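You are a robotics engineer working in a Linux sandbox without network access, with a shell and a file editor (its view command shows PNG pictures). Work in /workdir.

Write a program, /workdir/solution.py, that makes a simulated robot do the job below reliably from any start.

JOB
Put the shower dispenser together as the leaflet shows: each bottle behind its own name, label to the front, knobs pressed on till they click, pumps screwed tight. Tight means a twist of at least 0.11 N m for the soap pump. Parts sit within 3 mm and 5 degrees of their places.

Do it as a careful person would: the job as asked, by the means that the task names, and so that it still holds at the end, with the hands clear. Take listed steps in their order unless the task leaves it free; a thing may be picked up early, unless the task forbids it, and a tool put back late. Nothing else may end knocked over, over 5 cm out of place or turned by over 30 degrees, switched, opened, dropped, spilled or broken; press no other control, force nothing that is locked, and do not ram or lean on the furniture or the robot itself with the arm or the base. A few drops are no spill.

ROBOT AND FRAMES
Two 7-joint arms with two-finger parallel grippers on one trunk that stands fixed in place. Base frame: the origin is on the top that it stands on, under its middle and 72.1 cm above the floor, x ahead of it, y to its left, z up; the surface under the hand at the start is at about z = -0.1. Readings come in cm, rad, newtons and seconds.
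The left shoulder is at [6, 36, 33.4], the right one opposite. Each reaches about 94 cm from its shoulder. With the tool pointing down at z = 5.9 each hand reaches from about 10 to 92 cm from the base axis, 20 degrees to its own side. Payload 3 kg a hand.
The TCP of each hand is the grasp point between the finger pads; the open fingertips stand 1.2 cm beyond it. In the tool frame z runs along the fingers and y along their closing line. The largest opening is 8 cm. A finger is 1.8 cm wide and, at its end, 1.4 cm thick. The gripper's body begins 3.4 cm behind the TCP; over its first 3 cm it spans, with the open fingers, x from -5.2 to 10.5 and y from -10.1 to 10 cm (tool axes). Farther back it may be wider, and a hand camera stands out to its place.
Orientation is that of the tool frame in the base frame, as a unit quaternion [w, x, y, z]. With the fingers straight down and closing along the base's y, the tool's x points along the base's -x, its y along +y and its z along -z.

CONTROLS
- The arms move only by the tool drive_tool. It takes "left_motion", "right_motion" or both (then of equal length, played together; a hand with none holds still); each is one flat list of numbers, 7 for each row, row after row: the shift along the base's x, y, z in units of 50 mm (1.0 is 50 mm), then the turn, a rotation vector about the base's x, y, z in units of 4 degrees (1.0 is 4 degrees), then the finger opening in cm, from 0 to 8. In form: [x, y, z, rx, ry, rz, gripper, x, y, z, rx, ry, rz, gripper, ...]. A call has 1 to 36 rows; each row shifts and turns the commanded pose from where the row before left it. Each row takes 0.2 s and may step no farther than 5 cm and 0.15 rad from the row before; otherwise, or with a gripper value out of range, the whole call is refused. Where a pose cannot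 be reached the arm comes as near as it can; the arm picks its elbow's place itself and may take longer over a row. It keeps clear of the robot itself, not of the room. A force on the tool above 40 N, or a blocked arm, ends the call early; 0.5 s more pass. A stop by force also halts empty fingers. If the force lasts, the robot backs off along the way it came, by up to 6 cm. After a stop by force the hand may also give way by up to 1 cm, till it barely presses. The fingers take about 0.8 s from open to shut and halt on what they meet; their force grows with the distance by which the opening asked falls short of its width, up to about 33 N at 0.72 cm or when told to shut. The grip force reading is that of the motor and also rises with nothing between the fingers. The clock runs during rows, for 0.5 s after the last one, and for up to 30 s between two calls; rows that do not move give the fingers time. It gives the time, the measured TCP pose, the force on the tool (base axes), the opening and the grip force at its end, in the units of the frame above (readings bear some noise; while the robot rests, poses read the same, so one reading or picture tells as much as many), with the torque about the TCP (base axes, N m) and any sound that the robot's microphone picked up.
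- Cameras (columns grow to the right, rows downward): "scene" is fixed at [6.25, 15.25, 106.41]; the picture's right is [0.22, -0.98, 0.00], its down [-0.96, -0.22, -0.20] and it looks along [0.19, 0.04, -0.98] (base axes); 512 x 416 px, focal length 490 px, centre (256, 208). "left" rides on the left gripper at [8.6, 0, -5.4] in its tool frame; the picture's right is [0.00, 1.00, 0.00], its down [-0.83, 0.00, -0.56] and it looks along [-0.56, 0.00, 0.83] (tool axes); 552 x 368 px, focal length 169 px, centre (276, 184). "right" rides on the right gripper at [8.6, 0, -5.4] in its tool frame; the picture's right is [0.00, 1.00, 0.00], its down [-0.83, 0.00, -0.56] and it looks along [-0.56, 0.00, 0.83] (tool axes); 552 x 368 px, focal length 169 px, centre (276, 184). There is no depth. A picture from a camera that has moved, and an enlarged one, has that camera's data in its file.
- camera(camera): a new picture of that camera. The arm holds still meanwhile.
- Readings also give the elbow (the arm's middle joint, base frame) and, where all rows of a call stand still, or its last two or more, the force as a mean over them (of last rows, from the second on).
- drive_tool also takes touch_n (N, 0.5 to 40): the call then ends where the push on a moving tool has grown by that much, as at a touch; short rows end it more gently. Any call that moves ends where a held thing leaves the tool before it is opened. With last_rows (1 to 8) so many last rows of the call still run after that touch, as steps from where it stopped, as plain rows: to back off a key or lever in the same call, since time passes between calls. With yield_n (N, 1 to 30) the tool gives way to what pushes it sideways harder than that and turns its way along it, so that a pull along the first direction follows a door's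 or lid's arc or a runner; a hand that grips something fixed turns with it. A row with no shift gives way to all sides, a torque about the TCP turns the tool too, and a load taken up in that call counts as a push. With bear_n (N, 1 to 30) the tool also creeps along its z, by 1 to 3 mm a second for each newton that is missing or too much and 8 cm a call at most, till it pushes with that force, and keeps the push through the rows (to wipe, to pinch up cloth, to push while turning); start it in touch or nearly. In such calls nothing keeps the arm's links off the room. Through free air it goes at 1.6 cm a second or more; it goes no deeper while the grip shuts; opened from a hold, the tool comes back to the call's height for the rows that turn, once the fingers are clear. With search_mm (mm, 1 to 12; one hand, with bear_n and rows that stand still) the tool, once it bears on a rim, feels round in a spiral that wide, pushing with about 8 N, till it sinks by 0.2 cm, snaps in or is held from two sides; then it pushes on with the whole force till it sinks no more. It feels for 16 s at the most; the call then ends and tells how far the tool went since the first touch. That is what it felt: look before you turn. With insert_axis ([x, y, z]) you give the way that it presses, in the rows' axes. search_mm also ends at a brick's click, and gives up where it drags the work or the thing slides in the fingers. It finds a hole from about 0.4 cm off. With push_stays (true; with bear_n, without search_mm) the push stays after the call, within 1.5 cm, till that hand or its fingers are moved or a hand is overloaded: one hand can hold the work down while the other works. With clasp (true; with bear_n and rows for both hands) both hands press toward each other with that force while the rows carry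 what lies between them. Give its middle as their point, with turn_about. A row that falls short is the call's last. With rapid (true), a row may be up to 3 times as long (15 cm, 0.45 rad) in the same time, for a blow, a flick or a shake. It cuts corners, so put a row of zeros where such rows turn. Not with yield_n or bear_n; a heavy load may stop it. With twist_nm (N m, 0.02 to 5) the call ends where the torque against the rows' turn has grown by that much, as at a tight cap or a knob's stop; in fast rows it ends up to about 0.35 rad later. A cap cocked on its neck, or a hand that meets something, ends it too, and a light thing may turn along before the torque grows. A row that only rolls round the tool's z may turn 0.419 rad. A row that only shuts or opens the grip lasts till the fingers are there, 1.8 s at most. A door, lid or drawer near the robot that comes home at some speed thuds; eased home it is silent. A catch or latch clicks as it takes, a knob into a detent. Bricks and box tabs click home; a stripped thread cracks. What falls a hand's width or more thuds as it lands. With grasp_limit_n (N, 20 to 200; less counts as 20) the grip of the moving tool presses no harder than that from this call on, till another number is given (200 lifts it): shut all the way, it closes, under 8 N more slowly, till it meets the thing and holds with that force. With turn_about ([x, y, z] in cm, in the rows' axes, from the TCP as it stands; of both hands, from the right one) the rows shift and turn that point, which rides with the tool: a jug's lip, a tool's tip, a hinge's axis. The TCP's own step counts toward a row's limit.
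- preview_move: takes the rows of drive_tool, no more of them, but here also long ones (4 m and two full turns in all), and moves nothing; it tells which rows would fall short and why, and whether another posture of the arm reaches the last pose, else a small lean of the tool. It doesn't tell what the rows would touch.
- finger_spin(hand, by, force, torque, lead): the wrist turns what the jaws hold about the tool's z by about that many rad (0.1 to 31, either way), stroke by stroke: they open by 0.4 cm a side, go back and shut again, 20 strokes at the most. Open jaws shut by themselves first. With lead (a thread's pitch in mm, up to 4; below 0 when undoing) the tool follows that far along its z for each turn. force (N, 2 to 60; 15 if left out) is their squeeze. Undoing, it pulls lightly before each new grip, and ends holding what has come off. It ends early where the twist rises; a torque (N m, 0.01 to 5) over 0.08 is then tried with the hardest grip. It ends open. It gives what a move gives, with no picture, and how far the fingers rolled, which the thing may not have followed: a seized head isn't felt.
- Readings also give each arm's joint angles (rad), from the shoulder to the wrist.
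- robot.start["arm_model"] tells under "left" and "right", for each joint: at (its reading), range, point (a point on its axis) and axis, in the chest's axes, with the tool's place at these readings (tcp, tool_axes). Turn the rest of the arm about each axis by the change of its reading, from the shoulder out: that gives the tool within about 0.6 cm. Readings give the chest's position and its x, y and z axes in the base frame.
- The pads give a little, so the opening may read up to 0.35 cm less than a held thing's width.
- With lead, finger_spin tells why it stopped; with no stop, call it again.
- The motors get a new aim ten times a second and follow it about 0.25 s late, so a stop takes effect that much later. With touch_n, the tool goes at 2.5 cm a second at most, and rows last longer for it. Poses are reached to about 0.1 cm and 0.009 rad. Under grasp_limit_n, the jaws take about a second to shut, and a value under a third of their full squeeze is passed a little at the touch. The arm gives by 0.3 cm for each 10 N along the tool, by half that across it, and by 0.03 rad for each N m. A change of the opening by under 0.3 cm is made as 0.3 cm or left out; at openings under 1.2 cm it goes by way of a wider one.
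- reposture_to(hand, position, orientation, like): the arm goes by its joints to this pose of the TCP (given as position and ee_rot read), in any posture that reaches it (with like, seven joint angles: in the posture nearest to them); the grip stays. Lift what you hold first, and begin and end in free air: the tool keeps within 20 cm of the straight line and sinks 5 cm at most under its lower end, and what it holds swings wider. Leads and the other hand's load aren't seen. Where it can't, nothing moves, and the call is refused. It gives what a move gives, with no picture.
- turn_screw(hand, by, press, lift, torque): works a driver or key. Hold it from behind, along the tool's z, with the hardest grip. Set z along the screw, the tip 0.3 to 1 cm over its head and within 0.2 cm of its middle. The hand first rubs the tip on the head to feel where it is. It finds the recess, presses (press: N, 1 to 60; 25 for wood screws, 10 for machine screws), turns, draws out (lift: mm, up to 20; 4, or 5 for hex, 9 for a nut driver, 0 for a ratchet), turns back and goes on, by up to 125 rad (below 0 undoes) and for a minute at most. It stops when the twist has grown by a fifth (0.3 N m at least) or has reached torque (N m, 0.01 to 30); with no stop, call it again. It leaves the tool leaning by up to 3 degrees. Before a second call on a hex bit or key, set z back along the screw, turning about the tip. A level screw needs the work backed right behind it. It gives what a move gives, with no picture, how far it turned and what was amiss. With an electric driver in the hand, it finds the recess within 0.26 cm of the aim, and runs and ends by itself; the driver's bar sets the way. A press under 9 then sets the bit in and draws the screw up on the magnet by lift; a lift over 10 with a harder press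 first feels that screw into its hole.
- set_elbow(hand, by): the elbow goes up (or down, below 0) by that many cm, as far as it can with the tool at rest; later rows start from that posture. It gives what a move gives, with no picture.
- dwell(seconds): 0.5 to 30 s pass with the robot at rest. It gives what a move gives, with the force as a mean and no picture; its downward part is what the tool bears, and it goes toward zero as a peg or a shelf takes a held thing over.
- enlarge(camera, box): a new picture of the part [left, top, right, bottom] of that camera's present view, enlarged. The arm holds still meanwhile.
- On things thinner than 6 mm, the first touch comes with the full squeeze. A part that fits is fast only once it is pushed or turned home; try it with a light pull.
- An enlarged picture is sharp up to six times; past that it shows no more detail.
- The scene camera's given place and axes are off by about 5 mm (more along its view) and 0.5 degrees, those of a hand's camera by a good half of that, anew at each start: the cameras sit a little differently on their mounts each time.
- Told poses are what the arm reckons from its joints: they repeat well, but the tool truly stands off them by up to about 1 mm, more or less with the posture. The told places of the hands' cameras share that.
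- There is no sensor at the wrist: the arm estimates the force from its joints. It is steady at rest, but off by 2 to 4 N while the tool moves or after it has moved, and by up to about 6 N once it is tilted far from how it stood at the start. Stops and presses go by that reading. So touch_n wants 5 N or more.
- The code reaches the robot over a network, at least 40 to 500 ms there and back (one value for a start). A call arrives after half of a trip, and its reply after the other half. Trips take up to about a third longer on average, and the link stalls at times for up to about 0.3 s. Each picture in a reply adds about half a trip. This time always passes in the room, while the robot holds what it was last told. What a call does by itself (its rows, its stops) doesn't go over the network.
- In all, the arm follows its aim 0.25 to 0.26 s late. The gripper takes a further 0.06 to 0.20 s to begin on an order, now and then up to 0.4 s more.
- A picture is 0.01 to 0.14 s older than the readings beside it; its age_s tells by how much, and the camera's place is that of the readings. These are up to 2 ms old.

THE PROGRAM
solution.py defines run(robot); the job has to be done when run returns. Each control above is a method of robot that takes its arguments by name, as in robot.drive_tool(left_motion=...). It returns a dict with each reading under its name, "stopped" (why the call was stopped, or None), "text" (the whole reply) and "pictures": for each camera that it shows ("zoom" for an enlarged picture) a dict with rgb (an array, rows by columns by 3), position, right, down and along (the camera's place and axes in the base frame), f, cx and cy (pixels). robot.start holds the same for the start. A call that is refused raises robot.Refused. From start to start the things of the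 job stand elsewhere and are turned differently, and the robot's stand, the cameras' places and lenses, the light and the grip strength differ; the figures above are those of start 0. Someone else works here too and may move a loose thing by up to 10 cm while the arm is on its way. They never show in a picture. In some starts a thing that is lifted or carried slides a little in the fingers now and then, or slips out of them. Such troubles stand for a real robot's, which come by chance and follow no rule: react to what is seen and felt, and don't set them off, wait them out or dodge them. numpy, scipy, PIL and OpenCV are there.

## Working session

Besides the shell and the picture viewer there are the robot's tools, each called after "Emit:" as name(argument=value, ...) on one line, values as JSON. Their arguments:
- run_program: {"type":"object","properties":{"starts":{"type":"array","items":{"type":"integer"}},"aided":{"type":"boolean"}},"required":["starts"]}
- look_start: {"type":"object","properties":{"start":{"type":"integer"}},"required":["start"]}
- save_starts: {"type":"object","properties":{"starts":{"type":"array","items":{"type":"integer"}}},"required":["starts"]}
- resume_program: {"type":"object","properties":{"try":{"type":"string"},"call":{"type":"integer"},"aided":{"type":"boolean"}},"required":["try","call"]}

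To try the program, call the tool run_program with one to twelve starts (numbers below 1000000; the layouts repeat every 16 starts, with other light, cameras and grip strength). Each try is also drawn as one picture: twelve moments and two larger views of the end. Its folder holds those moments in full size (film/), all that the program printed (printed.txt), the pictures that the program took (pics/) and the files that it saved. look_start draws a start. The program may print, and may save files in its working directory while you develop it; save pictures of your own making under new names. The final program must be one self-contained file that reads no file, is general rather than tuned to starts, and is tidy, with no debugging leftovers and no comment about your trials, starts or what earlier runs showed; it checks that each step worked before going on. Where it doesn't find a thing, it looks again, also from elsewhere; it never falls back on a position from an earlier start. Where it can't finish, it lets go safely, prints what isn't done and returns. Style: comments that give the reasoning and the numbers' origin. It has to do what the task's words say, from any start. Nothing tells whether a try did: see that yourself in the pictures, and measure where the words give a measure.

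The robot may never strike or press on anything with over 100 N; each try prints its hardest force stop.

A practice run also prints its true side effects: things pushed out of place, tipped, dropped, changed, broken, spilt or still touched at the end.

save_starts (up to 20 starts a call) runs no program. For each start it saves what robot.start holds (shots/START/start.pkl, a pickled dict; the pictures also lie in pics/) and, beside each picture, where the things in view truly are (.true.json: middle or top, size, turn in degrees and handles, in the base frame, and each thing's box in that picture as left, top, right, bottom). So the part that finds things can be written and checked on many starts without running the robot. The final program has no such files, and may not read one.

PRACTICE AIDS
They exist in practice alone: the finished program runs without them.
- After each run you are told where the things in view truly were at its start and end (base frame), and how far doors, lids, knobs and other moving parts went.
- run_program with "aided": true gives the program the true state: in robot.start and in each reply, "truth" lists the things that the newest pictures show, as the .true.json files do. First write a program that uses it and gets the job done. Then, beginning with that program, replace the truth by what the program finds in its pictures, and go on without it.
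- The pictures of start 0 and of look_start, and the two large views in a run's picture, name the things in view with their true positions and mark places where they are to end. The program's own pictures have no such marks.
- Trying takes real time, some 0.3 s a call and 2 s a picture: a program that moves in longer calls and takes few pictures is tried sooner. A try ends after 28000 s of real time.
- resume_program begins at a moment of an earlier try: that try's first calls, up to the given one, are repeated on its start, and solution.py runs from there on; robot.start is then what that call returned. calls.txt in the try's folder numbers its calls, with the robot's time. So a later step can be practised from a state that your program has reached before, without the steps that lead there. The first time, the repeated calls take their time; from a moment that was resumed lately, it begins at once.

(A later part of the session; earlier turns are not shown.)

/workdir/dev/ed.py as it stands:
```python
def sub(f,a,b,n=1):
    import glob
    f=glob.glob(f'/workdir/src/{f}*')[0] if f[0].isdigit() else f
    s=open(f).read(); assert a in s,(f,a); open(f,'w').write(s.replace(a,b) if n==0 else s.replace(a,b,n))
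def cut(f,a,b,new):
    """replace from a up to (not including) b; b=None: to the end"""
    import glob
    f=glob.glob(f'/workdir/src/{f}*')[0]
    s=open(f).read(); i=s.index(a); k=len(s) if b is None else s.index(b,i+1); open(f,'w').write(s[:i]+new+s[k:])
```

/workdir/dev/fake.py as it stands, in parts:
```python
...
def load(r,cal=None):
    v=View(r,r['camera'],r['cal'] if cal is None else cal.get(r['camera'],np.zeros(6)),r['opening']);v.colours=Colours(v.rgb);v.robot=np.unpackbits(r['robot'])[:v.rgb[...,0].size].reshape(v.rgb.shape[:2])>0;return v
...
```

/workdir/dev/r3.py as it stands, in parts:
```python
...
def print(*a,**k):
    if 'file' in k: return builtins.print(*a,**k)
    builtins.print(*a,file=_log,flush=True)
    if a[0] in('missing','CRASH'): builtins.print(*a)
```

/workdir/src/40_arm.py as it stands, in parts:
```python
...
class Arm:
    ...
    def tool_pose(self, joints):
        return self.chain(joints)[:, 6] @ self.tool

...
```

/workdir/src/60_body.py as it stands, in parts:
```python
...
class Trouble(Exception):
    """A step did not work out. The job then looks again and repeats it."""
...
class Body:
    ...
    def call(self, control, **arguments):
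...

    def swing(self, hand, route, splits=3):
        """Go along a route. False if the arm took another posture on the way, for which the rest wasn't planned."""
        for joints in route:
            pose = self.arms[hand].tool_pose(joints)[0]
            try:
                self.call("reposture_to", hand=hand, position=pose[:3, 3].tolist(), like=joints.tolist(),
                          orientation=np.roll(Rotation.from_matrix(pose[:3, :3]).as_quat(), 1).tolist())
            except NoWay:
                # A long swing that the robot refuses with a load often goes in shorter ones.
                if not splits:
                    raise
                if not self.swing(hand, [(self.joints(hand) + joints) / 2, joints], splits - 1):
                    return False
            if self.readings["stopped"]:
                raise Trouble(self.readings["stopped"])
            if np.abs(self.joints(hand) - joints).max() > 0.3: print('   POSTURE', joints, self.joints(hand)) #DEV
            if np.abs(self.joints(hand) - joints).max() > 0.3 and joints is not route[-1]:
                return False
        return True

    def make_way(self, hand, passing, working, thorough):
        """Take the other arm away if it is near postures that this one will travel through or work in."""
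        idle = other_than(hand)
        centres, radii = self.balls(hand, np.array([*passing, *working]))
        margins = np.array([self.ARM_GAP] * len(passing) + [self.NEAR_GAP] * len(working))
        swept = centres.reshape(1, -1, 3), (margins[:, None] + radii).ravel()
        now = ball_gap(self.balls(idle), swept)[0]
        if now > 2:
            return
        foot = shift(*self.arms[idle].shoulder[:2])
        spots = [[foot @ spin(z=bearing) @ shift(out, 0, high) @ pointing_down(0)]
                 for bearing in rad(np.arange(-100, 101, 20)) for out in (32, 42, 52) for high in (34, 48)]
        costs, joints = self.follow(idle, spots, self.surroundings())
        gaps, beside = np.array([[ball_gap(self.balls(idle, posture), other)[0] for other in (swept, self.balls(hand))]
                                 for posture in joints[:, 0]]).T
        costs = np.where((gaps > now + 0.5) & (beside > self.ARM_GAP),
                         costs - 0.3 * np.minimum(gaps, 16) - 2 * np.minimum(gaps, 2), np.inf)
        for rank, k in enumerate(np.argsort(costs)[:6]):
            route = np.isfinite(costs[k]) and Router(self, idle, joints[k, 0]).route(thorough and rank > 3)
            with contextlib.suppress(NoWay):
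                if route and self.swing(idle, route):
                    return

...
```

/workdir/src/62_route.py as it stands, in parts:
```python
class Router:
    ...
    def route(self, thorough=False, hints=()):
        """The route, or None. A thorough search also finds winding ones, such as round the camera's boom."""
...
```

```bash
cd /workdir/dev && python - <<'EOF'
from ed import *
cut('60','    def swing(self','    def make_way','''    def swing(self, hand, route, splits=3):
        """Go along a route. False if the arm took another posture on the way, for which the rest wasn't planned."""
        for joints in route:
            halves = [(self.joints(hand) + joints) / 2, joints]
            poses = self.arms[hand].tool_pose(np.linspace(self.joints(hand), joints, 20))
            # reposture_to is free to choose its way and knows no walls; short legs leave it little choice.
            tilting = np.linalg.norm(np.diff(poses[:, 2, :3], axis=0), axis=1).sum()
            if tilting > (0.6 if self.load[hand] else 1.2):
                as_planned = self.swing(hand, halves, splits)
            else:
                try:
                    self.call("reposture_to", hand=hand, position=poses[-1, :3, 3].tolist(), like=joints.tolist(),
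                              orientation=np.roll(Rotation.from_matrix(poses[-1, :3, :3]).as_quat(), 1).tolist())
                    as_planned = np.abs(self.joints(hand) - joints).max() < 0.3 or joints is route[-1]
                    if np.abs(self.joints(hand) - joints).max() > 0.3: print('   POSTURE', joints, self.joints(hand)) #DEV
                except NoWay:
                    # A leg that the robot refuses may yet go in shorter ones.
                    if not splits:
                        raise
                    as_planned = self.swing(hand, halves, splits - 1)
            if self.readings["stopped"]:
                raise Trouble(self.readings["stopped"])
            if not as_planned or (np.abs(self.joints(hand) - joints).max() > 0.3 and joints is not route[-1]):
                return False
        return True

''')
sub('60','''                    as_planned = np.abs(self.joints(hand) - joints).max() < 0.3 or joints is route[-1]
''','''                    as_planned = True
''')
EOF
cat ../src/78_handle.py
```

```text
# ---------------------------------------------------------------------------
# Taking parts and setting them down
# ---------------------------------------------------------------------------

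class Handling:
    GAPE = 1.4          # how much wider than a part the fingers open to take it
    LOOSE = 0.7         # ... and to let it go
    HOME = 0.25         # a part that stops higher than this above its seat isn't in (3 mm are allowed)
    ELBOW_ROOM = 20.0   # round a fallen part: half the hand's width, and as much for its lean
    TOUCH = 7.0         # N; the force estimate is off by up to 4 N in motion

    def __init__(self, survey):
        self.survey, self.kit, self.eyes, self.body, self.room = survey, survey.kit, survey.eyes, survey.body, survey.room
        self.tried = []     # (hand, posture) of the ways tried with the present part

    def clear_of(self, part, pose, tool):
        """How far the hand has to go straight up to be off the part, or the part out of what it stands in."""
        fingers = apply(pose, part.shape.corners)[:, 2].max() - tool[2, 3] + 1.9
        caddy = self.kit.caddy.pose
        if min(apart(pose, caddy @ seat) for seat in part.seats) < 4:
            return max(fingers, part.entry + 0.6)
        if part.shape is PUMP and tilt(pose) < 0.5:
            return TUBE + 0.8
        return fingers

    def dips(self, hand, part, poses, holds, spare):
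        """Body.dips for each pose of the part and hold on it. Equal tool poses are planned once."""
        goals = np.array(poses) @ np.array(holds)
        keys = np.round(goals[:, :3].reshape(len(goals), -1), 2) + 0.0
        _, first, back = np.unique(keys, axis=0, return_index=True, return_inverse=True)
        heights = [self.clear_of(part, poses[k % len(poses)], goals[k]) for k in first]
        openings = np.array([part.span_at(holds[k % len(holds)]) + spare for k in first])
        costs, joints = self.body.dips(hand, goals[first], heights, openings, self.body.surroundings(part))
        return costs[back.ravel()], joints[back.ravel()]

    def picks(self, part, cornered=False):
        """(cost, hand, hold, postures) of each way to take the part, the cheapest first."""
        found, holds = [], part.present_holds(cornered)
        for hand in HANDS * bool(holds):
            costs, joints = self.dips(hand, part, [part.pose], [hold for _, hold in holds], self.GAPE)
            found += [(cost + extra, hand, hold, postures)
                      for (extra, hold), cost, postures in zip(holds, costs, joints) if np.isfinite(cost)]
        if not cornered and sum(pick[0] < 3 for pick in found) < 5:
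            return self.picks(part, True)
        return sorted(found, key=lambda pick: pick[0])

    def costs(self, hand, part, holds, poses, spare):
        """A table of what it costs to have the part in each of these holds (rows) at each of these poses."""
        costs = self.dips(hand, part, list(poses) * len(holds), [hold for hold in holds for _ in poses], spare)[0]
        return costs.reshape(len(holds), -1)

    def ways(self, part, picks, targets, onward=0.0):
        """Those picks with which the part can go to one of the targets, at their whole cost, the cheapest first."""
        found = []
        for hand in HANDS:
            own = [pick for pick in picks if pick[1] == hand]
            if own and len(targets):
                ends = (self.costs(hand, part, [pick[2] for pick in own], targets, self.LOOSE) + onward).min(1)
                found += [(pick[0] + end, *pick[1:]) for pick, end in zip(own, ends) if np.isfinite(end)]
        return sorted(found, key=lambda way: way[0])

    def relays(self, part, picks):
        """Like ways, to a spot on the table."""
        return picks and self.ways(part, picks[:20], *self.stations(part, *picks[0][1:3]))

    def free_spots(self, part, hands, rest=np.eye(4)):
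        """Poses with room all round, well within these hands' reach. A pump stands only in the rack."""
        room, body, kit = self.room, self.body, self.kit
        yaws = np.array([spin(z=heading(kit.caddy.pose) + yaw) for yaw in ALL_ROUND]) @ rest
        if part.shape is PUMP and tilt(rest) < 0.5:
            others = [pump.pose for pump in kit.pumps if pump is not part and pump.pose is not None]
            return np.vstack([frame(hole) @ yaws for hole in apply(kit.rack.pose, RACK_HOLES)
                              if all(apart(frame(hole), pose) > 2 for pose in others)])
        spots = room.spots(4.0, 14.0)
        poses = np.array([frame(spot) @ yaws for spot in spots])
        blocks = Blocks(room.placed([part]) + [(BAR, room.bar_rest)] + body.fixed)
        gaps = blocks.gap(*carried(poses.reshape(-1, 4, 4), load_balls(part.shape, np.eye(4))), 8.0).reshape(len(spots), -1)
        unease = sum(np.maximum(np.abs(np.linalg.norm((spots - body.arms[hand].shoulder)[:, :2], axis=1) - 51) - 12, 0)
                     for hand in hands) - 2 * gaps.max(1)
        for other in kit.parts:
            if other.fallen and other is not part and other.pose is not None:
                unease += 3 * np.maximum(self.ELBOW_ROOM + 3 - np.linalg.norm(spots - other.middle, axis=1), 0)
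        chosen = []
        for k in np.argsort(unease):
            if len(chosen) < 5 and gaps[k].max() > 2 and all(np.linalg.norm(spots[k] - spots[other]) > 9 for other in chosen):
                chosen.append(k)
        return poses[chosen][gaps[chosen] > 2]

    def stations(self, part, hand, hold):
        """Poses in which this hand might leave the part, and what it would cost to get it from each to its seat."""
        extras, holds = (np.array(column) for column in zip(*part.holds))
        seats = [self.kit.caddy.pose @ seat for seat in self.kit.free_seats(part)]
        poses, costs = [], []
        for taker in HANDS if part.is_firm(hold) or not part.fallen else ():
            spots = self.free_spots(part, {hand, taker})
            if len(spots):
                onward = extras + self.costs(taker, part, holds, seats, self.LOOSE).min(1)
                best = np.argsort(onward)[:3]
                poses += list(spots)
                # A spot with no known way on is still better than none.
                costs += list((onward[best, None] + self.costs(taker, part, holds[best], spots, self.GAPE)).min(0, initial=20))
        if part.fallen:
            least = min(costs, default=0)
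            for extra, rest in part.stopovers(hold):
                spots = self.free_spots(part, {hand}, rest)
                poses += list(spots)
                costs += [least + extra] * len(spots)
        return poses, np.array(costs)

    def best_first(self, ways):
        """(way, whether to search thoroughly for a route to it): up to eight ways, then the best three again.

        Each one tried counts against those like it, so that retries differ."""
        ways, given = list(ways), []
        for _ in range(min(8, len(ways))):
            way = ways.pop(int(np.argmin([
                cost + 0.7 * sum(hand == used and np.abs(postures[0] - joints).max() < 0.4 for used, joints in self.tried)
                for cost, hand, _, postures in ways])))
            self.tried.append((way[1], way[3][0]))
            given.append(way)
            yield way, False
        yield from ((way, True) for way in given[:3])

    def way_in(self, hand, part, pose, hold, joints, spare):
        """Postures from travelling height down to the hold on the part, or None."""
        body = self.body
        balls = np.vstack([HAND_BALLS, finger_balls(part.span_at(hold) + spare)])
        way = body.way_out(hand, joints[1], [(balls, self.room.blocks([part], [(part.shape, pose)])),
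                                             (load_balls(part.shape, inverse(hold)), body.surroundings(part))])
        return way and [*way[::-1], joints[0]]

    def come_near(self, hand, way, thorough):
        """Travel to the start of a way in. Its tool poses from there, or None if the robot won't go it."""
        if way is None:
            return None
        rolled = [way[-1] + angle * (np.arange(7) == 6) for angle in ALL_ROUND[::3]]
        passed = [joints for leg in zip(way, way[1:]) for joints in np.linspace(*leg, 3)]
        try:
            self.body.travel(hand, way[0], passed + rolled, thorough)
        except NoWay as reason:
            print('   no way', reason) #DEV
            return None
        poses = list(self.body.arms[hand].tool_pose(way))
        return poses[1:] if self.body.can_glide(hand, poses[1:] + poses[-2::-1]) else None

    def approach(self, part, ways):
        """Bring open fingers over the part, in the first of these ways that the robot can go: (hand, hold)."""
        body = self.body
        for (cost, hand, hold, joints), thorough in self.best_first(ways):
            print('take', part.name, hand, round(cost, 2), P(hold), joints[0]) #DEV
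            poses = self.come_near(hand, self.way_in(hand, part, part.pose, hold, joints, self.GAPE), thorough)
            if poses:
                break
        else:
            raise NoWay(f"the {part.name} is out of reach")
        body.set_opening(hand, part.span_at(hold) + self.GAPE)
        view = self.eyes.wide(hand)
        if part.seat is None:
            self.survey.confirm(part, view, roughly=True)
        for gone in self.survey.review(view):
            raise Trouble(f"the {gone.name} is not where it was")
        body.descend(hand, poses[:-1])
        print('   legs', len(poses), 'drift', body.joints(hand) - joints[1]) #DEV
        return hand, hold

    def grip(self, hand, part, hold):
        """Go down to the hold from straight above it, and shut the fingers."""
        body, goal = self.body, part.pose @ hold
        body.glide_exactly(hand, shift(z=body.tool(hand)[2, 3] - goal[2, 3]) @ goal, 0.08)
        body.step_to(hand, goal, speed=2.5, touch_n=self.TOUCH)
        if apart(body.tool(hand), goal) > 0.25:
            raise Trouble(f"the fingers met something on their way round the {part.name}")
        grip = inverse(body.tool(hand)) @ part.pose
        # At full speed the jaws would hit the dish's thin rim with a jolt.
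        body.set_opening(hand, 0, wait=3, grasp_limit_n=30.0 if part.shape is DISH else 200.0)
        print('   width', body.opening(hand)) #DEV
        if not 0.6 * part.width_at(hold) < body.opening(hand) < part.span_at(hold) + 0.3:
            raise Trouble(f"the fingers did not close on the {part.name}")
        body.load[hand] = part, grip

    def take(self, part, ways):
        """Grip and lift the part. Returns the hand."""
        planned = part.pose
        hand, hold = self.approach(part, ways)
        self.survey.confirm(part, self.eyes.close(hand, part.corners(), 2.0))
        if angle_between(part.pose, planned) > 0.7:
            raise Trouble(f"the label of the {part.name} is on another side than it seemed")
        self.grip(hand, part, hold)
        self.body.rise(hand)
        self.measure_grip(hand)
        return hand

    def measure_grip(self, hand):
        """See how the part really sits in the fingers. The pads leave it little play but along their faces."""
        body, eyes, (part, grip) = self.body, self.eyes, self.body.load[hand]
        if not part.is_firm(inverse(grip)):
            return
        body.settle()
        tool = body.tool(hand)
        part.pose = tool @ grip
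        view = eyes.close(hand, part.corners(), 1.0)
        spread = (0.3, 0.05, 0.1, 0.02, 0.05, 0.05 if part.period else 0)
        pose, support = eyes.measure(part, part.pose, [view], spread, (0.6, 0.2, 0, 0), axes=tool)
        if support < 0.68:
            # Under the usual 0.7 to 0.85: it may have slid or swung between the pads.
            wide = eyes.wide(hand)
            slid = [tool @ shift(x, 0, z) @ spin(y=angle) @ grip for x in np.arange(-1.2, 1.3, 0.6)
                    for z in np.arange(-0.5, 1.6, 0.5) for angle in np.sinh(np.linspace(-3, 3, 15)) / 8]
            found = [(likeness(wide, part, trial, wide.robot)[0], trial) for trial in slid]
            for _, trial in sorted(found, key=lambda entry: -entry[0])[:6]:
                trial = eyes.measure(part, trial, [wide], (0.5, 0.05, 0.5, 0.02, 0.2, spread[5]), (0.6, 0.2), axes=tool)[0]
                trial, better = eyes.measure(part, trial, [view], spread, (0.2, 0, 0), axes=tool)
                if better > support + 0.05:
                    pose, support = trial, better
        part.pose, body.load[hand] = pose, (part, inverse(tool) @ pose)
        d = body.load[hand][1] @ inverse(grip); print('   grip', d[:3, 3], np.degrees(turn_vector(d[:3, :3])), round(support, 2)) #DEV
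        show(view, [(part.shape, part.pose)], 'grip') #DEV
        change = body.load[hand][1] @ inverse(grip)
        if apart(change, np.eye(4)) > 0.5 or angle_between(change, np.eye(4)) > 0.15:
            raise Trouble(f"the {part.name} has slid in the fingers, so its way is planned anew")

    def bring(self, hand, targets, onward=0.0):
        """Carry the load to just over the handiest of these poses; returns its index."""
        part, grip = self.body.load[hand]
        raised = [shift(z=0.2) @ target for target in targets]
        costs, joints = self.dips(hand, part, raised, [inverse(grip)], self.LOOSE)
        costs += onward
        ways = [(costs[k], hand, k, joints[k]) for k in np.flatnonzero(np.isfinite(costs))]
        for (_, _, k, _), thorough in self.best_first(ways):
            way = self.way_in(hand, part, raised[k], inverse(grip), joints[k], self.LOOSE)
            poses = self.come_near(hand, way, thorough)
            if poses:
                self.body.descend(hand, poses[:-1])
                print('   legs', len(poses), 'drift', self.body.joints(hand) - joints[k, 1], joints[k, 1]) #DEV
                return k
        raise NoWay(f"the {part.name} cannot be brought to its place as it is held")

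    def hold_at(self, hand, pose):
        self.body.glide_exactly(hand, pose @ inverse(self.body.load[hand][1]))

    def lower(self, hand, pose, beyond=0.5, force=TOUCH, speed=1.5):
        """Let the load down toward a pose until it meets something. Returns how far above it that is."""
        part = self.body.load[hand][0]
        self.body.step(hand, UP * (pose[2, 3] - part.pose[2, 3] - beyond), speed=speed, touch_n=force)
        print('   lowered', P(inverse(pose) @ part.pose), self.body.force(hand), bool(self.body.readings["stopped"])) #DEV
        return part.pose[2, 3] - pose[2, 3]

    def lower_into(self, hand, pose, height, asides):
        """Let the load down into an opening. Where it bears on a rim, lift it off and try a little to the side."""
        for aside in [(0, 0, 0), *asides]:
            goal = frame(aside) @ pose
            self.hold_at(hand, shift(z=height) @ goal)
            stop = self.lower(hand, goal)
            if stop < self.HOME:
                return
            print('   BESIDE') #DEV
            height = stop + 0.4
            self.body.step(hand, 0.4 * UP, speed=2.0)
        raise Trouble(f"the {self.body.load[hand][0].name} did not go down into its place")

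    def set_down(self, hand):
        """Leave the load on the table or in the rack, to take it anew from there."""
        (part, grip), rack = self.body.load[hand], self.kit.rack
        spots, onward = self.stations(part, hand, inverse(grip))
        spot = spots[self.bring(hand, spots, onward)]
        print('   station', P(spot)) #DEV
        in_rack = part.shape is PUMP and tilt(spot) < 0.5
        if in_rack:
            view = self.eyes.close(hand, rack.corners(), 1.0)
            seen = self.eyes.measure(rack, rack.pose, [view], (0.3, 0.3, 0, 0, 0, 0.01), (0.4, 0.15, 0))[0]
            print('   rack', P(inverse(rack.pose) @ seen)); show(view, [(RACK, seen)], 'rack') #DEV
            spot, rack.pose = seen @ inverse(rack.pose) @ spot, seen
        self.measure_grip(hand)
        if in_rack:
            # The hand's camera hardly tells whether the tube leans toward it, so the tip may be off that way.
            across = unit(np.cross(UP, self.body.tool(hand)[:3, 1]))
            self.lower_into(hand, shift(z=TUBE - 1) @ spot, 2.0, np.outer((0.4, -0.4, 0.8, -0.8), across))
            self.body.gets_to(hand, shift(z=2.0) @ spot @ inverse(self.body.load[hand][1]), touch_n=self.TOUCH)
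        else:
            self.hold_at(hand, shift(z=2.0) @ spot)
        if self.lower(hand, spot, speed=2.0) > (0.4 if tilt(spot) < 0.1 and not in_rack else 2.0):
            raise Trouble(f"something is under the {part.name}")
        self.body.release(hand, self.GAPE)
        part.pose, part.askew, part.fallen = spot, False, False
        self.body.rise(hand)
        if tilt(spot) > 0.1:
            part.lose()
```

```bash
cd /workdir && cat src/70_eyes.py src/30_edges.py
```

```text
# ---------------------------------------------------------------------------
# Looking
# ---------------------------------------------------------------------------

MOUNT_SPREAD = [0.4] * 3 + [0.006] * 3      # how far a hand camera sits off its given place (cm, rad)
POSTURE_SPREAD = [0.03] * 3 + [0.0007] * 3  # how far the told pose errs from one posture to the next


class Eyes:
    """Takes pictures, calibrates the hand cameras, and finds and measures things."""

    def __init__(self, body):
        self.body, self.room, self.robot = body, body.room, body.robot
        self.mount_error = {camera: np.zeros(6) for camera in (*HANDS, "scene")}

    def view(self, picture, camera):
        body = self.body
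        view = View(picture, camera, self.mount_error[camera], body.opening(camera) if camera in HANDS else None)
        view.colours = Colours(view.rgb)
        # A hand camera sees its own hand from so near that balls are no use for that.
        balls = [body.arms[hand].balls(body.joints(hand)) if hand == camera else body.balls(hand) for hand in HANDS]
        view.robot = robot_pixels(view, body.fixed, (np.vstack([centres[0] for centres, _ in balls]),
                                                     np.hstack([radii for _, radii in balls])))
        return view

    def wide(self, camera):
        self.body.settle()
        return self.view(self.robot.camera(camera=camera)["pictures"][camera], camera)

    def close(self, hand, points, spare=1.0):
        """An enlarged picture from the hand's camera that takes in these points, and spare cm round them."""
        self.body.settle()
        start = self.robot.start["pictures"][hand]
        size = np.array(start["rgb"].shape[1::-1])
        seen = apply(inverse(self.body.tool(hand) @ MOUNT @ nudge(self.mount_error[hand])), points)
        depth = np.maximum(seen[:, 2:], 2)
        low, high = (np.clip(end((seen[:, :2] + side * spare) / depth * start["f"], 0) + size / 2, 0, size)
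                     for end, side in ((np.min, -1), (np.max, 1)))
        extent = np.ceil(size * np.clip(np.max((high - low) / size), 1 / 6, 1))     # sharp up to six times
        corner = np.clip(np.round((low + high - extent) / 2), 0, size - extent)
        reply = self.robot.enlarge(camera=hand, box=[int(v) for v in (*corner, *(corner + extent))])
        return self.view(reply["pictures"]["zoom"], hand)

    def stand_over(self, hand, spot, heights, yaws, pitches=(0.0, 0.3), behind=(0.0, 0.35), suits=lambda eye: True):
        """Bring the hand's camera over a spot, or a share of its height behind it, to a place that suits.

        False if it can't."""
        poses = []
        for height, yaw, back in itertools.product(heights, yaws, behind):
            eye = apply(shift(*spot[:2], self.room.level + height) @ spin(z=yaw), (-back * height, 0, 0))
            if suits(eye):
                poses += [frame(eye) @ pointing_down(yaw, pitch) @ frame(-MOUNT[:3, 3]) for pitch in pitches]
        body = self.body
        poses, blocks = np.reshape(poses, (-1, 4, 4)), body.surroundings()
        poses = poses[body.travel_slack(poses, body.travel_balls(hand), blocks) > 0]
        costs, joints = body.follow(hand, poses[:, None], blocks)
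        for k in np.argsort(costs)[:3]:
            if np.isfinite(costs[k]):
                try:
                    body.travel(hand, joints[k, 0])
                    return True
                except NoWay:
                    continue
        return False

    # -- calibration ------------------------------------------------------------

    def find_fingers(self, hand, views):
        """A first calibration: shift the camera until the fingers' edges lie on those that all views share."""
        view = views[0]
        slopes = [np.dstack([cv2.Sobel(v.smooth(0.8), -1, *order) for order in ((1, 0), (0, 1))]) for v in views]
        shared = np.mean([np.tanh(2 * np.linalg.norm(slope, axis=2)) for slope in slopes], 0)
        dark = np.mean([v.colours["dark"] for v in views], 0)
        edges, pads = [], []
        for shape, pose in view.fingers():
            to_camera = inverse(view.told) @ pose
            edges.append(apply(to_camera, shape.points[shape.edges_from(inverse(to_camera)[:3, 3])[::3]]))
            pad = shape.solids[0]
            pads.append(apply(to_camera, pad.mean(0) + 0.7 * (pad - pad.mean(0))))
        trials = np.array(list(itertools.product(np.arange(-1.2, 1.21, 0.1), repeat=3)))
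        score = sum(sample(image, view.pixels(np.vstack(points) - trials[:, None])).mean(1)
                    for image, points in ((shared, edges), (0.5 * dark, pads)))
        self.mount_error[hand][:3] = trials[score.argmax()]

    def finger_views(self, hand):
        pad = apply(shift(y=self.body.opening(hand) / 2), FINGER.solids[0])
        return [self.close(hand, apply(self.body.tool(hand), pad * (1, side, 1)), 1.2) for side in (1, -1)]

    def calibrate(self, finger_views, thing, views):
        """Fit both cameras' mounts, and the table's height, to the fingers and to one thing seen from all round."""
        def camera(view, x, posture=0):
            first = 6 * HANDS.index(view.camera)
            return inverse(view.told @ nudge(x[first:first + 6] + posture))

        sightings = [Sighting(view, shape, lambda x, v=view, p=pose: camera(v, x) @ p, weight=0.3)
                     for view in finger_views for shape, pose in view.fingers()]
        sightings += [Sighting(view, thing.shape, screens=self.room.placed([thing]),
                               locate=lambda x, v=view, k=18 + 6 * k: camera(v, x, x[k:k + 6]) @ thing.pose @ nudge(x[12:18]))
                      for k, view in enumerate(views)]
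        spread = 2 * MOUNT_SPREAD + [2, 2, 1, 0.001, 0.001, 0.2] + len(views) * POSTURE_SPREAD
        x = np.zeros(len(spread))
        x[:12] = np.hstack([self.mount_error[hand] for hand in HANDS])
        x = fit(sightings[:-len(views)], spread[:12] + [0] * (len(x) - 12), (0.25, 0.1), x)
        x = fit(sightings[-len(views):], [0] * 12 + spread[12:18] + [0] * (len(x) - 18), (1.6, 0.8, 0.4), x)
        x = fit(sightings, spread, (0.2, 0, 0), x)
        for k, hand in enumerate(HANDS):
            self.mount_error[hand][:] = x[6 * k:6 * k + 6]
        support = [sighting.support(x) for sighting in sightings[-len(views):]]
        thing.pose = thing.pose @ nudge(x[12:18])
        return min(support)

    # -- finding and measuring ----------------------------------------------------

    def judge(self, thing, pose, views, hidden):
        """Mean likeness over the views that show that place; one glimpse of it counts for little."""
        scores, shares = np.array([likeness(view, thing, pose, mask) for view, mask in zip(views, hidden)]).T
        return float(scores @ shares ** 2 / (np.sum(shares ** 2) + 0.15))

    def hidden(self, view, thing):
        return view.robot | covered(view, self.room.placed([thing, *thing.bearers]))

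    def misleading(self, view, thing):
        """The pixels that show walls or floor, or the dark fittings that hold the robot."""
        half = self.room.width / 2 - 1.5
        top = Shape([box(2 - TABLE_DEEP, -1.5, -half, half, -1, 0)], 99)
        dark = [(CLAMP, np.eye(4))] + [(PLATE, pose) for shape, pose in self.body.fixed if shape is FOOT]
        return covered(view, dark * (thing.colour == "dark")) | ~covered(view, [(top, self.room.table)])

    def search(self, thing, views, rests=None):
        """The best (score, pose) for the thing in these pictures, leaving out what known things explain."""
        hidden = [self.hidden(view, thing) | self.misleading(view, thing) for view in views]
        headings = heading(self.room.table) + rad(np.arange(-130, -49, 4)) if thing.shape is LEAFLET else None
        found = []
        for rest in rests or thing.rests[:1]:
            for view, mask in zip(views, hidden):
                for _, pose in distinct(thing, search_view(view, thing, rest, self.room.level, mask, headings), 4):
                    found.append((self.judge(thing, pose, views, hidden), pose))
        # Most likely it is still where it was. That counts most for the dish, which looks the same a rib further on.
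        trials = [(1.0, pose, (1.5, 0.7, 0)) for _, pose in distinct(thing, found, 5)]
        trials += [(1.12 if thing.shape is DISH else 1.03, thing.pose, (0.6, 0.2, 0))] * (thing.pose is not None)
        best = (0.0, None)
        for favour, pose, reaches in trials:
            pose, support = self.measure(thing, pose, views, reaches=reaches)
            score = favour * self.judge(thing, pose, views, hidden) * (0.6 + 0.5 * support)
            best = max(best, (score, pose), key=lambda entry: entry[0])
        return best

    def search_freely(self, thing, views, guess):
        """(score, pose) of a thing near the guess that may lie any way, also on or against others."""
        alike = [(other.shape, other.pose) for other in self.room.things if other is not thing and other.pose is not None
                 and (other.colour in (thing.colour, "print") or (other.shape is BOTTLE and thing.colour == "pale"))]
        hidden = [view.robot | self.misleading(view, thing) | covered(view, alike)
                  | (covered(view, self.room.placed([thing])) & (view.colours[thing.colour] < 0.4)) for view in views]
        found = search_space(views, hidden, thing, apply(guess, thing.shape.middle), self.room.level, self.room.blocks([thing]))
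        trials = [guess] + [pose for _, pose in distinct(thing, found, 8)]
        # Colour alone hardly tells top from bottom.
        trials += [pose @ thing.shape.turned_over for pose in trials[:3]]
        best = (0.0, None)
        for pose in trials:
            if thing.shape is not BAR or tilt(pose) < np.pi / 2:
                pose, support = self.measure_freely(thing, pose, views)
                score = support * np.sqrt(max(self.judge(thing, pose, views, hidden), 0))
                print('      trial', P(pose), round(support, 2), round(score, 2)) #DEV
                best = max(best, (score, pose), key=lambda entry: entry[0])
        return best

    def measure_freely(self, thing, pose, views):
        spread = (1, 1, 1, 0.3, 0.3, 0.3 if thing.period else 0)
        reaches = np.array([1.2, 0.6, 0.3, 0.1, 0]) * min(1, thing.shape.radius / 4)
        return self.measure(thing, pose, views, spread, reaches, pose @ frame(thing.shape.middle), slack=0.03)

    def measure(self, thing, pose, views, spread=(2, 2, 0.02, 0, 0, 0.3), reaches=(0.8, 0.3, 0), axes=None, riders=(),
                slack=0.0):
        """Refine a pose on the pictures' edges: (pose, share of edges found).

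        spread is in the frame axes. riders are things that sit on this one and move with it.
        slack is how far each picture's camera may be off to the side."""
        axes = frame(pose[:3, 3]) if axes is None else axes

        def locate(k, place):
            return lambda x: shift(*x[6 + 2 * k:8 + 2 * k]) @ inverse(views[k].pose) @ axes @ nudge(x[:6]) @ inverse(axes) @ place

        sightings = [Sighting(view, member.shape, locate(k, place), self.room.placed([member]),
                              0.05 if view.camera == "scene" else 1.0)
                     for member, place in [(thing, pose), *((rider, rider.pose) for rider in riders)]
                     for k, view in enumerate(views)]
        x = fit(sightings, [*spread, *[slack] * 2 * len(views)], reaches)
        support = [sighting.support(x) for sighting in sightings]
        counts = [len(sighting.points) * sighting.weight + 1e-6 for sighting in sightings]
        return axes @ nudge(x[:6]) @ inverse(axes) @ pose, float(np.average(support, weights=counts))


# ---------------------------------------------------------------------------
# Pictures, and fitting shapes to their edges
# ---------------------------------------------------------------------------

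# The hand camera's given place in the tool frame (columns: right, down, along).
MOUNT = frame((8.62, 0.02, -5.355), Rotation.from_matrix(
    [[-0.0016, -0.8268, -0.5625], [1.0, -0.0016, -0.0005], [-0.0005, -0.5625, 0.8268]]).as_matrix())


class View:
    """A picture with its camera. mount_error is that camera's live calibration (6 numbers)."""

    def __init__(self, picture, camera, mount_error, opening=None):
        self.rgb = np.ascontiguousarray(picture["rgb"][..., :3], np.uint8)
        self.f = picture["f"]
        self.centre = np.array([picture["cx"], picture["cy"]]) - 0.5      # as array indices
        self.size = np.array(self.rgb.shape[1::-1])
        axes = np.array([picture["right"], picture["down"], picture["along"]], float).T
        self.told = frame(picture["position"], Rotation.from_matrix(axes).as_matrix())
        self.camera, self.mount_error, self.opening = camera, mount_error, opening
        self.tool = self.told @ inverse(MOUNT)
        self._smooth = {}

    @property
    def pose(self):
        return self.told @ nudge(self.mount_error)

    def pixels(self, in_camera):
        return in_camera[..., :2] / np.maximum(in_camera[..., 2:], 0.1) * self.f + self.centre

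    def project(self, points):
        return self.pixels(apply(inverse(self.pose), points))

    def contains(self, pixels, margin=2):
        return np.all((pixels >= margin) & (pixels <= self.size - 1 - margin), -1)

    def rays(self, pixels):
        flat = (np.asarray(pixels, float) - self.centre) / self.f
        return np.concatenate([flat, np.ones_like(flat[..., :1])], -1) @ self.pose[:3, :3].T

    def on_level(self, pixels, z):
        """Where the sight lines of these pixels meet a level plane."""
        rays, eye = self.rays(pixels), self.pose[:3, 3]
        return eye + rays * (z - eye[2]) / np.minimum(rays[..., 2:], -1e-3)

    def smooth(self, blur):
        """Log colours, so that an edge is as strong in shade as in light."""
        if blur not in self._smooth:
            self._smooth[blur] = cv2.GaussianBlur(np.log(self.rgb + np.float32(40)), (0, 0), blur)
        return self._smooth[blur]

    def fingers(self):
        half = shift(y=self.opening / 2)
        return [(FINGER, self.tool @ half), (FINGER, self.tool @ spin(z=np.pi) @ half)]

    def shows(self, points, screens=(), own_hand=True):
        """Which points are in the picture and behind none of the (shape, pose) screens."""
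        shown = self.contains(self.project(points)) & (apply(inverse(self.pose), points)[:, 2] > 1)
        if self.opening is not None:
            screens = [*screens, (PALM, self.tool), *(self.fingers() if own_hand else [])]
        for shape, pose in screens:
            back = inverse(pose)
            shown[shown] = ~shape.hides(apply(back, self.pose[:3, 3]), apply(back, points[shown]), -0.06)
        return shown


def sample(image, pixels):
    grid = np.asarray(pixels, np.float32)
    flat = grid.reshape(-1, grid.shape[-2], 2)
    values = cv2.remap(image, flat, None, cv2.INTER_LINEAR, borderMode=cv2.BORDER_REPLICATE)
    return values.reshape(grid.shape[:-1] + image.shape[2:])


class Sighting:
    """One shape in one picture. locate(x) gives its pose in the camera for the unknowns x."""

    STEPS = 9           # samples to each side of an expected edge
    FAINT = 0.035       # log colour change per sample at which an edge counts half

    def __init__(self, view, shape, locate, screens=(), weight=1.0):
        self.view, self.shape, self.locate, self.screens, self.weight = view, shape, locate, screens, weight

    def search(self, x, reach):
        """Collect the strongest colour edges within reach (cm) across each expected edge."""
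        view, shape, pose = self.view, self.shape, self.locate(x)
        shown = shape.edges_from(inverse(pose)[:3, 3])
        shown = shown[view.shows(apply(view.pose @ pose, shape.points[shown]), self.screens, shape is not FINGER)]
        self.shown, self.points = shown, shape.points[shown]
        if not len(shown):
            return
        seen = apply(pose, self.points)
        self.start = view.pixels(seen)
        run = view.pixels(apply(pose, self.points + 0.01 * shape.tangents[shown])) - self.start
        self.px_per_cm = view.f / np.median(seen[:, 2])
        # An edge seen end on tells little.
        self.worth = shape.weights[shown] * np.minimum(1, np.linalg.norm(run, axis=1) / (0.01 * self.px_per_cm))
        along = unit(run)
        self.across = along[:, ::-1] * (1, -1)
        self.step = float(np.clip(np.round(reach * self.px_per_cm / self.STEPS), 1, 12))
        offsets = np.arange(-self.STEPS - 2, self.STEPS + 3) * self.step
        line = self.start[:, None] + offsets[:, None] * self.across[:, None]
        image = view.smooth(0.3 + 0.5 * self.step)
        colours = np.mean([sample(image, line + k * self.step * along[:, None]) for k in (-2, -0.7, 0.7, 2)], 0)
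        change = np.linalg.norm(colours[:, 2:] - colours[:, :-2], axis=2) / 2
        change *= view.contains(line[:, 1:-1], 1)
        before, here, after = change[:, :-2], change[:, 1:-1], change[:, 2:]
        peaks = np.where((here > before) & (here >= after), here, 0)
        places = offsets[2:-2] + self.step * (before - after) / np.minimum(2 * (before + after - 2 * here), -1e-9)
        best = np.argsort(-peaks, 1)[:, :4]
        peaks = np.take_along_axis(peaks, best, 1)
        self.found = np.where(peaks > 0, np.take_along_axis(places, best, 1), 0)
        # Faint edges count less, and so do those beside a much stronger one.
        self.strength = peaks ** 2 / (peaks ** 2 + self.FAINT ** 2) * peaks / (peaks[:, :1] + 1e-9)

    def moved(self, x):
        return np.sum((self.view.pixels(apply(self.locate(x), self.points)) - self.start) * self.across, 1)

    def pull(self, now, width):
        """For each point: how far off its likely edge is (px), and how sure that match is."""
        gaps = self.found - now[:, None]
        match = self.strength * np.exp(-0.5 * (gaps / width) ** 2)
        total = match.sum(1)
        return (match * gaps).sum(1) / (total + 1e-9), total / (total + 0.15)

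    def support(self, x):
        """The share of the expected edges that the picture really has."""
        self.search(x, 0)
        if len(self.points) < 8:
            return 0.0
        sure = self.pull(self.moved(x), max(1.0, 0.025 * self.px_per_cm))[1]
        return float(np.average(sure, weights=self.worth))


def fit(sightings, spread, reaches=(0.8, 0.3, 0.0), x=None):
    """Unknowns (prior: 0 +- spread) that lay the shapes on the edges, searched coarse to fine."""
    spread = np.asarray(spread, float)
    x = np.zeros(len(spread)) if x is None else x.copy()
    free = np.flatnonzero(spread > 0)
    for reach in reaches:
        linear = []
        for s in sightings:
            s.search(x, reach)
            if len(s.points):
                slopes = [s.moved(x + 1e-4 * (np.arange(len(x)) == k)) / 1e-4 for k in free]
                linear.append((s, np.array(slopes).T))
        change = np.zeros(len(free))
        for width in (5, 4, 3, 2.5, 2, 1.5, 1.5) if reach else (3, 2, 1.5, 1.2, 1.2):
            normal = np.diag(spread[free] ** -2.0)
            slope = -normal @ (x[free] + change)
            for s, jacobian in linear:
                gap, sure = s.pull(jacobian @ change, width * s.step)
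                # Neighbouring points err together, so each is trusted to two samples only.
                weight = s.weight * s.worth * sure / (2.0 * s.step) ** 2
                normal = normal + jacobian.T @ (jacobian * weight[:, None])
                slope = slope + jacobian.T @ (weight * gap)
            change += np.linalg.solve(normal, slope)
        x[free] += change
    return x
```

```bash
cd /workdir && cat src/79_fit.py src/80_job.py
```

```text
# ---------------------------------------------------------------------------
# Fitting parts to the caddy
# ---------------------------------------------------------------------------

class Fitting:
    GIVE = np.array([0.015, 0.015, 0.03])       # cm by which the arm yields to a newton
    OVERRUN = 0.5       # rad past the thread's end: plain to see, yet the nozzle stays clear of the fingers

    def __init__(self, handling):
        self.handling, self.survey = handling, handling.survey
        self.kit, self.eyes, self.body = handling.kit, handling.eyes, handling.body

    def fit(self, hand):
        """Put the load in its place, make it fast if it is a knob or a pump, and let go. False if it can't get there."""
        part = self.body.load[hand][0]
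        seats = self.kit.free_seats(part)
        try:
            seat = seats[self.handling.bring(hand, [self.kit.caddy.pose @ seat for seat in seats])]
        except NoWay:
            return False
        self.aim(hand)
        work = {DISH: self.lay_in, KNOB: self.press_on, PUMP: self.set_on}.get(part.shape, self.slide_in)
        work(hand, part, seat)
        self.body.release(hand, self.handling.LOOSE)
        return True

    def fasten(self, part):
        """Come back to a knob or a pump that is in its place, but still loose."""
        handling = self.handling
        hand, hold = handling.approach(part, handling.picks(part))
        self.survey.measure_caddy(hand)
        if part.shape is PUMP:
            handling.grip(hand, part, hold)
            self.screw(hand, part)
            self.body.release(hand, handling.LOOSE)
        else:
            # Shut fingertips on its top cannot slide along it, as a grip can.
            self.body.set_opening(hand, 0, wait=3)
            tips = frame(apply(part.pose, (0, 0, KNOB_HIGH + 0.5)), self.body.tool(hand)[:3, :3])
            self.body.glide_exactly(hand, tips @ shift(z=-FINGERTIP))
            self.press(hand, part, self.body.force(hand))

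    def check(self, part):
        """See whether the part is in its seat, and fast if it has to be."""
        view, fast = self.survey.view_seated(part), part.clicked or part.shape is not KNOB
        if part.shape is PUMP:
            lag = self.survey.nozzle_lag(part, view)
            self.turn(part, -lag)
            print('   lag', round(lag, 2), 'turned', round(part.turned, 2)) #DEV
            fast = lag > self.OVERRUN / 3
        if not self.survey.is_in_seat(part, view):
            part.doubts += 1
            # A second look may clear the doubt. If not, what isn't fast yet is treated as if it had been dropped.
            if part.doubts % 2 == 0 and not (part.clicked or part.turned):
                part.seat = None
                part.lose()
            raise Trouble(f"the {part.name} does not look properly seated")
        part.done = fast

    def aim(self, hand):
        """Measure load and caddy with one camera in one posture, so that their errors cancel."""
        body, caddy, here = self.body, self.kit.caddy, self.body.tool(hand)
        if body.load[hand][0].shape in (BAR, DISH):
            # These hide what they go onto, so the hand steps aside for the picture, best to the front.
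            front = -here[:3, 1] * np.sign(here[:3, 1] @ caddy.pose[:3, 1])
            asides = [frame(side * front + back * here[:3, 0] * (1, 1, 0) + up * UP) @ here
                      for side in (5, -5, 3) for up in (1.5, 6, 12) for back in (3, 0)]
            body.glide(hand, next((aside for aside in asides if body.is_free(hand, aside)), here), speed=4.0)
        self.survey.measure_caddy(hand)
        if apart(body.tool(hand), here) > 1:
            body.glide(hand, here, speed=4.0)
        self.handling.measure_grip(hand)

    def feel_in(self, hand, part, seat):
        """The part bears on a rim: feel round for the opening. Returns its height above the seat."""
        self.body.step(hand, wait=3, bear_n=10.0, search_mm=4.0, insert_axis=[0.0, 0.0, -1.0])
        print('   FELT', P(inverse(self.kit.caddy.pose @ seat) @ part.pose)) #DEV
        return (inverse(self.kit.caddy.pose @ seat) @ part.pose)[2, 3]

    def slide_in(self, hand, part, seat):
        caddy = self.kit.caddy.pose
        asides = [0.14 * side * caddy[:3, axis] for axis in (1, 0) for side in (-1, 1)]     # there is 1 mm of play
        self.handling.lower_into(hand, caddy @ seat, part.entry + 0.4, asides)
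        self.kit.put(part, seat)

    # -- the dish -----------------------------------------------------------------

    def feel(self, hand, way):
        """Creep this way until the load touches, and ease off again. False if it meets nothing."""
        touched = self.body.step(hand, way, speed=0.3, touch_n=6.0)["stopped"]
        print('   felt', P(inverse(self.kit.caddy.pose @ shift(0, DISH_Y, FLOOR)) @ self.kit.dish.pose), self.body.force(hand), bool(touched), [(t['centre'], t.get('tilt'), t.get('foot_top_z')) for t in self.body.readings.get('truth', []) if 'dish' in t['name']]) #DEV
        self.body.step(hand, -0.06 * unit(way), speed=0.3)
        return bool(touched)

    def lay_in(self, hand, dish, seat):
        """The dish has under 1 mm of play, less than the camera may be off by, so it is put in by touch.

        It comes down clear of the wall behind it, to just over the 0.5 cm lip, and is brought up to that wall.
        The end that is farther from the fingers is let down on the lip, and drops in when the other is pushed home."""
        handling, caddy = self.handling, self.kit.caddy.pose
        end = np.copysign(1, (self.body.tool(hand) - dish.pose)[:3, 3] @ caddy[:3, 0])
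        out = caddy @ shift(-0.35 * end, -0.5) @ seat
        handling.hold_at(hand, shift(z=dish.entry + 0.4) @ out)
        if handling.lower(hand, shift(z=0.85) @ out, beyond=0) > 0.4:
            raise Trouble("the dish met something on its way down")
        self.feel(hand, 0.9 * caddy[:3, 1])
        for _ in range(3):
            if handling.lower(hand, caddy @ seat, speed=0.5) > 0.4:
                self.feel(hand, 0.6 * caddy[:3, 1])
            elif not self.feel(hand, 0.9 * end * caddy[:3, 0]):
                break
            elif handling.lower(hand, caddy @ seat, speed=0.5) < handling.HOME:
                return self.kit.put(dish, seat)
        raise Trouble("the dish did not go down into its place")

    # -- knobs ------------------------------------------------------------------

    def press(self, hand, knob, unloaded):
        """Push down step by step until it clicks, up to a third over the 25 N that such a fit may take."""
        body = self.body
        for _ in range(18):
            push = body.force(hand) - unloaded
            print('   press', body.tool(hand)[:3, 3], push, body.heard) #DEV
            if "snap" in body.heard or push[2] > 31:
                break
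            # It needs a straight push, and a stretched arm strays sideways as it presses.
            body.step(hand, (*(self.GIVE * push)[:2], -0.13), speed=0.7)
        knob.clicked = "snap" in body.heard
        body.step(hand, self.GIVE * (body.force(hand) - unloaded), speed=2.5)
        print('   eased', body.tool(hand)[:3, 3], body.force(hand) - unloaded, body.heard) #DEV

    def press_on(self, hand, knob, seat):
        goal = self.kit.caddy.pose @ seat
        self.handling.hold_at(hand, shift(z=knob.entry + 0.3) @ goal)
        unloaded, self.body.heard = self.body.force(hand), ""
        # Its bore is a sliding fit that takes about 10 N.
        if self.handling.lower(hand, goal, force=12.0, speed=0.6) > 1.0 and self.feel_in(hand, knob, seat) > 1.0:
            raise Trouble("the knob did not find its pin")
        self.kit.put(knob, seat)
        self.press(hand, knob, unloaded)

    # -- pumps --------------------------------------------------------------------

    def set_on(self, hand, pump, seat):
        handling = self.handling
        handling.hold_at(hand, shift(z=pump.entry + 0.4) @ self.kit.caddy.pose @ seat)
        if handling.lower(hand, shift(z=2.0) @ self.kit.caddy.pose @ seat, beyond=0, speed=2.5) > 0.5:
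            raise Trouble("the pump's tube did not go into the bottle")
        self.aim(hand)
        goal = self.kit.caddy.pose @ seat
        handling.hold_at(hand, shift(z=1.5) @ goal)
        if handling.lower(hand, goal, speed=1.0) > 0.4 and self.feel_in(hand, pump, seat) > 0.4:
            raise Trouble("the pump's collar did not go over the neck")
        self.kit.put(pump, seat)
        pump.turned = 0.0
        self.screw(hand, pump)

    def turn(self, pump, angle):
        """Note that the pump has gone on down its thread."""
        pump.turned += angle
        self.kit.put(pump, pump.seat @ shift(z=-LEAD * angle / (2 * np.pi)) @ spin(z=-angle))

    def room_to_turn(self, hand, pump, way):
        """How far the hand can go round the pump: clockwise (way 1), which tightens, or back (-1)."""
        body, arm, axis = self.body, self.body.arms[hand], frame(pump.pose[:3, 3])
        here = body.tool(hand)
        most = abs((arm.high if way * arm.roll_sign > 0 else arm.low)[6] - body.joints(hand)[6]) - 0.2
        if tilt(here) < np.pi - 0.1:
            most = min(most, 0.65)      # a leaning hand would swing the whole arm round
        poses = [axis @ spin(z=-way * angle) @ inverse(axis) @ here for angle in np.arange(0.1, most, 0.1)]
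        return 0.1 * body.free_steps(hand, poses, body.surroundings(pump), HAND_BALLS)

    def shift_grip(self, hand, pump):
        """Let go, pass over the nozzle, and take the head again with the wrist wound back."""
        body = self.body
        body.release(hand, self.handling.GAPE)
        body.step(hand, 2.4 * UP, speed=5.0)
        above = shift(z=2.4) @ pump.pose @ pump.holds[0][1]
        skew = heading(body.tool(hand)) - heading(above)
        if tilt(body.tool(hand)) < np.pi - 0.05:
            body.glide(hand, above @ spin(z=-skew), speed=4.0)
        # The nozzle may point to either side of the hand, so the holds are half a turn apart.
        back = self.room_to_turn(hand, pump, -1)
        back -= (skew + back) % np.pi
        if back < 0.3:
            raise Trouble("the hand has no room to turn the pump")
        body.step(hand, twist=back * UP, rate=1.5)
        self.handling.grip(hand, pump, pump.holds[0][1] @ spin(z=-skew - back))

    def screw(self, hand, pump):
        """Turn the pump to its thread's end and on, so that the fingers, at their full grip, slip round its head.

        That takes about 0.4 N m, and it shows afterwards as a lag of the nozzle. The torque estimate is off by
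        0.2 N m, too much to tell 0.11 by, so it only guards against a much harder stop."""
        body = self.body
        body.trail[hand].clear()        # it won't lead back from where the wrist ends up
        end = THREAD if pump.turned < THREAD else pump.turned + np.pi
        while pump.turned < end + self.OVERRUN - 0.05:
            # The overrun is made slowly and in one grip.
            last = pump.turned > end - 0.25
            wanted = end + (self.OVERRUN if last else -0.15) - pump.turned
            leaning = pump.turned > 0 and tilt(body.tool(hand)) < np.pi - 0.1
            if leaning or self.room_to_turn(hand, pump, 1) < (wanted if last else 0.3):
                self.shift_grip(hand, pump)
            angle, before = min(self.room_to_turn(hand, pump, 1), wanted), body.tool(hand)
            # The thread takes the collar under a light push.
            push = {"bear_n": 5.0} if pump.turned == 0 or end > THREAD else {}
            stopped = body.step(hand, -UP * LEAD * angle / (2 * np.pi), -angle * UP, rate=0.3 if last or end > THREAD else 0.74,
                                twist_nm=0.8 if last else 0.5, turn_about=(pump.pose - before)[:3, 3].tolist(), **push)["stopped"]
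            angle = (heading(before) - heading(body.tool(hand)) + 0.3) % (2 * np.pi) - 0.3
            print('   turned', round(pump.turned + angle, 2), stopped, P(inverse(self.kit.caddy.pose) @ pump.pose), body.force(hand), body.readings[f'{hand}_ft_torque']) #DEV
            self.turn(pump, angle)
            if stopped or angle < 0.05:
                break


# ---------------------------------------------------------------------------
# The job
# ---------------------------------------------------------------------------

class Job:
    ATTEMPTS = 12       # for each part
    DETOUR = 2.0        # the cost of setting a part down on the way, against that of awkward postures

    def __init__(self, robot):
        self.kit = Kit()
        self.room = Room(self.kit.things)
        self.body = Body(robot, self.room)
        self.eyes = Eyes(self.body)
        self.survey = Survey(self.kit, self.eyes)
        self.handling = Handling(self.survey)
        self.fitting = Fitting(self.handling)
        self.robot = robot #DEV

    def work(self):
        if not self.insist("looking round", self.survey.begin, lambda: self.room.bar_rest is not None, 4):
            return
        for part in self.kit.parts:
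            checkpoint(self, self.kit.parts.index(part)) #DEV
            # Later parts can go on over one that is in its place, even if it couldn't be confirmed.
            if not self.assemble(part) and part.seat is None:
                return

    def insist(self, what, step, is_done, attempts):
        for _ in range(attempts):
            try:
                self.clear_hands()
                step()
            except Trouble as trouble:
                print(f"{what}: {trouble}")
                print('TROUBLE at call', self.robot.n) #DEV
                checkpoint(self, f't{self.robot.n}') #DEV
            if is_done():
                return True
        return False

    def assemble(self, part):
        def step():
            self.survey.locate(self.kit.caddy, part, *self.kit.bottles, *self.kit.pumps)
            if part.seat is None:
                self.place(part)
            elif not part.doubts % 2 and part.shape in (KNOB, PUMP) and not part.clicked:
                self.fitting.fasten(part)
            if part.seat is not None and not part.done:
                self.fitting.check(part)

        self.handling.tried.clear()
        return self.insist(part.name, step, lambda: part.done, self.ATTEMPTS)

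    def place(self, part):
        """Carry the part to its seat or, if no good hold suits both ends, to a spot from where one does."""
        handling, kit = self.handling, self.kit
        hand = next((hand for hand, load in self.body.load.items() if load), None)
        if hand is None:
            if not part.fallen:
                self.survey.find_label(part)
            # Ways that are open in the model, yet fail again and again, count as shut.
            picks = handling.picks(part) if len(handling.tried) < 24 else []
            seats = [kit.caddy.pose @ seat for seat in kit.free_seats(part)]
            ways = handling.ways(part, [pick for pick in picks if part.is_ready(pick[2])], seats)
            if not ways or ways[0][0] > picks[0][0] + self.DETOUR:
                relays = handling.relays(part, picks)
                if relays and (not ways or relays[0][0] + self.DETOUR < ways[0][0]):
                    print('RELAY') #DEV
                    return handling.set_down(handling.take(part, relays))
            if not ways:
                return self.make_room(part)
            hand = handling.take(part, ways)
        held, grip = self.body.load[hand]
        if not (held is part and part.is_ready(inverse(grip)) and self.fitting.fit(hand)):
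            handling.set_down(hand)

    def make_room(self, part):
        """No hand can get at the part, so the nearest bottle that is still on the table is moved off."""
        handling = self.handling
        handling.tried.clear()
        near = [bottle for bottle in self.kit.bottles if bottle is not part and bottle.seat is None
                and np.linalg.norm(bottle.middle - part.middle) < handling.ELBOW_ROOM]
        for bottle in sorted(near, key=lambda bottle: np.linalg.norm(bottle.middle - part.middle)):
            relays = handling.relays(bottle, handling.picks(bottle))
            if relays:
                return handling.set_down(handling.take(bottle, relays))
        part.lose()
        raise NoWay(f"no hand can get at the {part.name}")

    def clear_hands(self):
        body = self.body
        for hand in HANDS:
            # What is in its seat may be fast there, and must not be pulled on.
            if body.load[hand] and body.load[hand][0].seat is not None:
                body.release(hand)
            if not body.load[hand] and body.asked[hand] == 0:
                body.set_opening(hand, body.opening(hand) + 1.0, wait=3)
            body.rise(hand)

    def put_down(self):
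        def step():
            self.survey.locate(self.kit.caddy)
            self.handling.set_down(hand)

        for hand in HANDS:
            if self.body.load[hand]:
                self.insist("putting down", step, lambda: not self.body.load[hand], 2)

    def let_go(self):
        """Whatever is still held is left right under the hand."""
        body = self.body
        for hand in HANDS:
            if body.load[hand]:
                body.trail[hand].append(body.tool(hand))
                height = body.load[hand][0].corners()[:, 2].min() - self.room.level
                body.step(hand, -height * UP, touch_n=self.handling.TOUCH)
                body.release(hand)


def run(robot):
    robot = Proxy(robot) #DEV
    job = Job(robot)
    for stage in (job.work, job.put_down, job.let_go, job.clear_hands):
        try:
            stage()
        except Exception as trouble:     # whatever went wrong, the hands still have to let go and get clear
            print(f"Stopped: {trouble}.")
            import traceback; print(traceback.format_exc()) #DEV
    missing = [part.name for part in job.kit.parts if not part.done]
    print("Not done: " + ", ".join(missing) if missing else "The dispenser is put together.")
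    print('cpu', time.process_time()) #DEV
```

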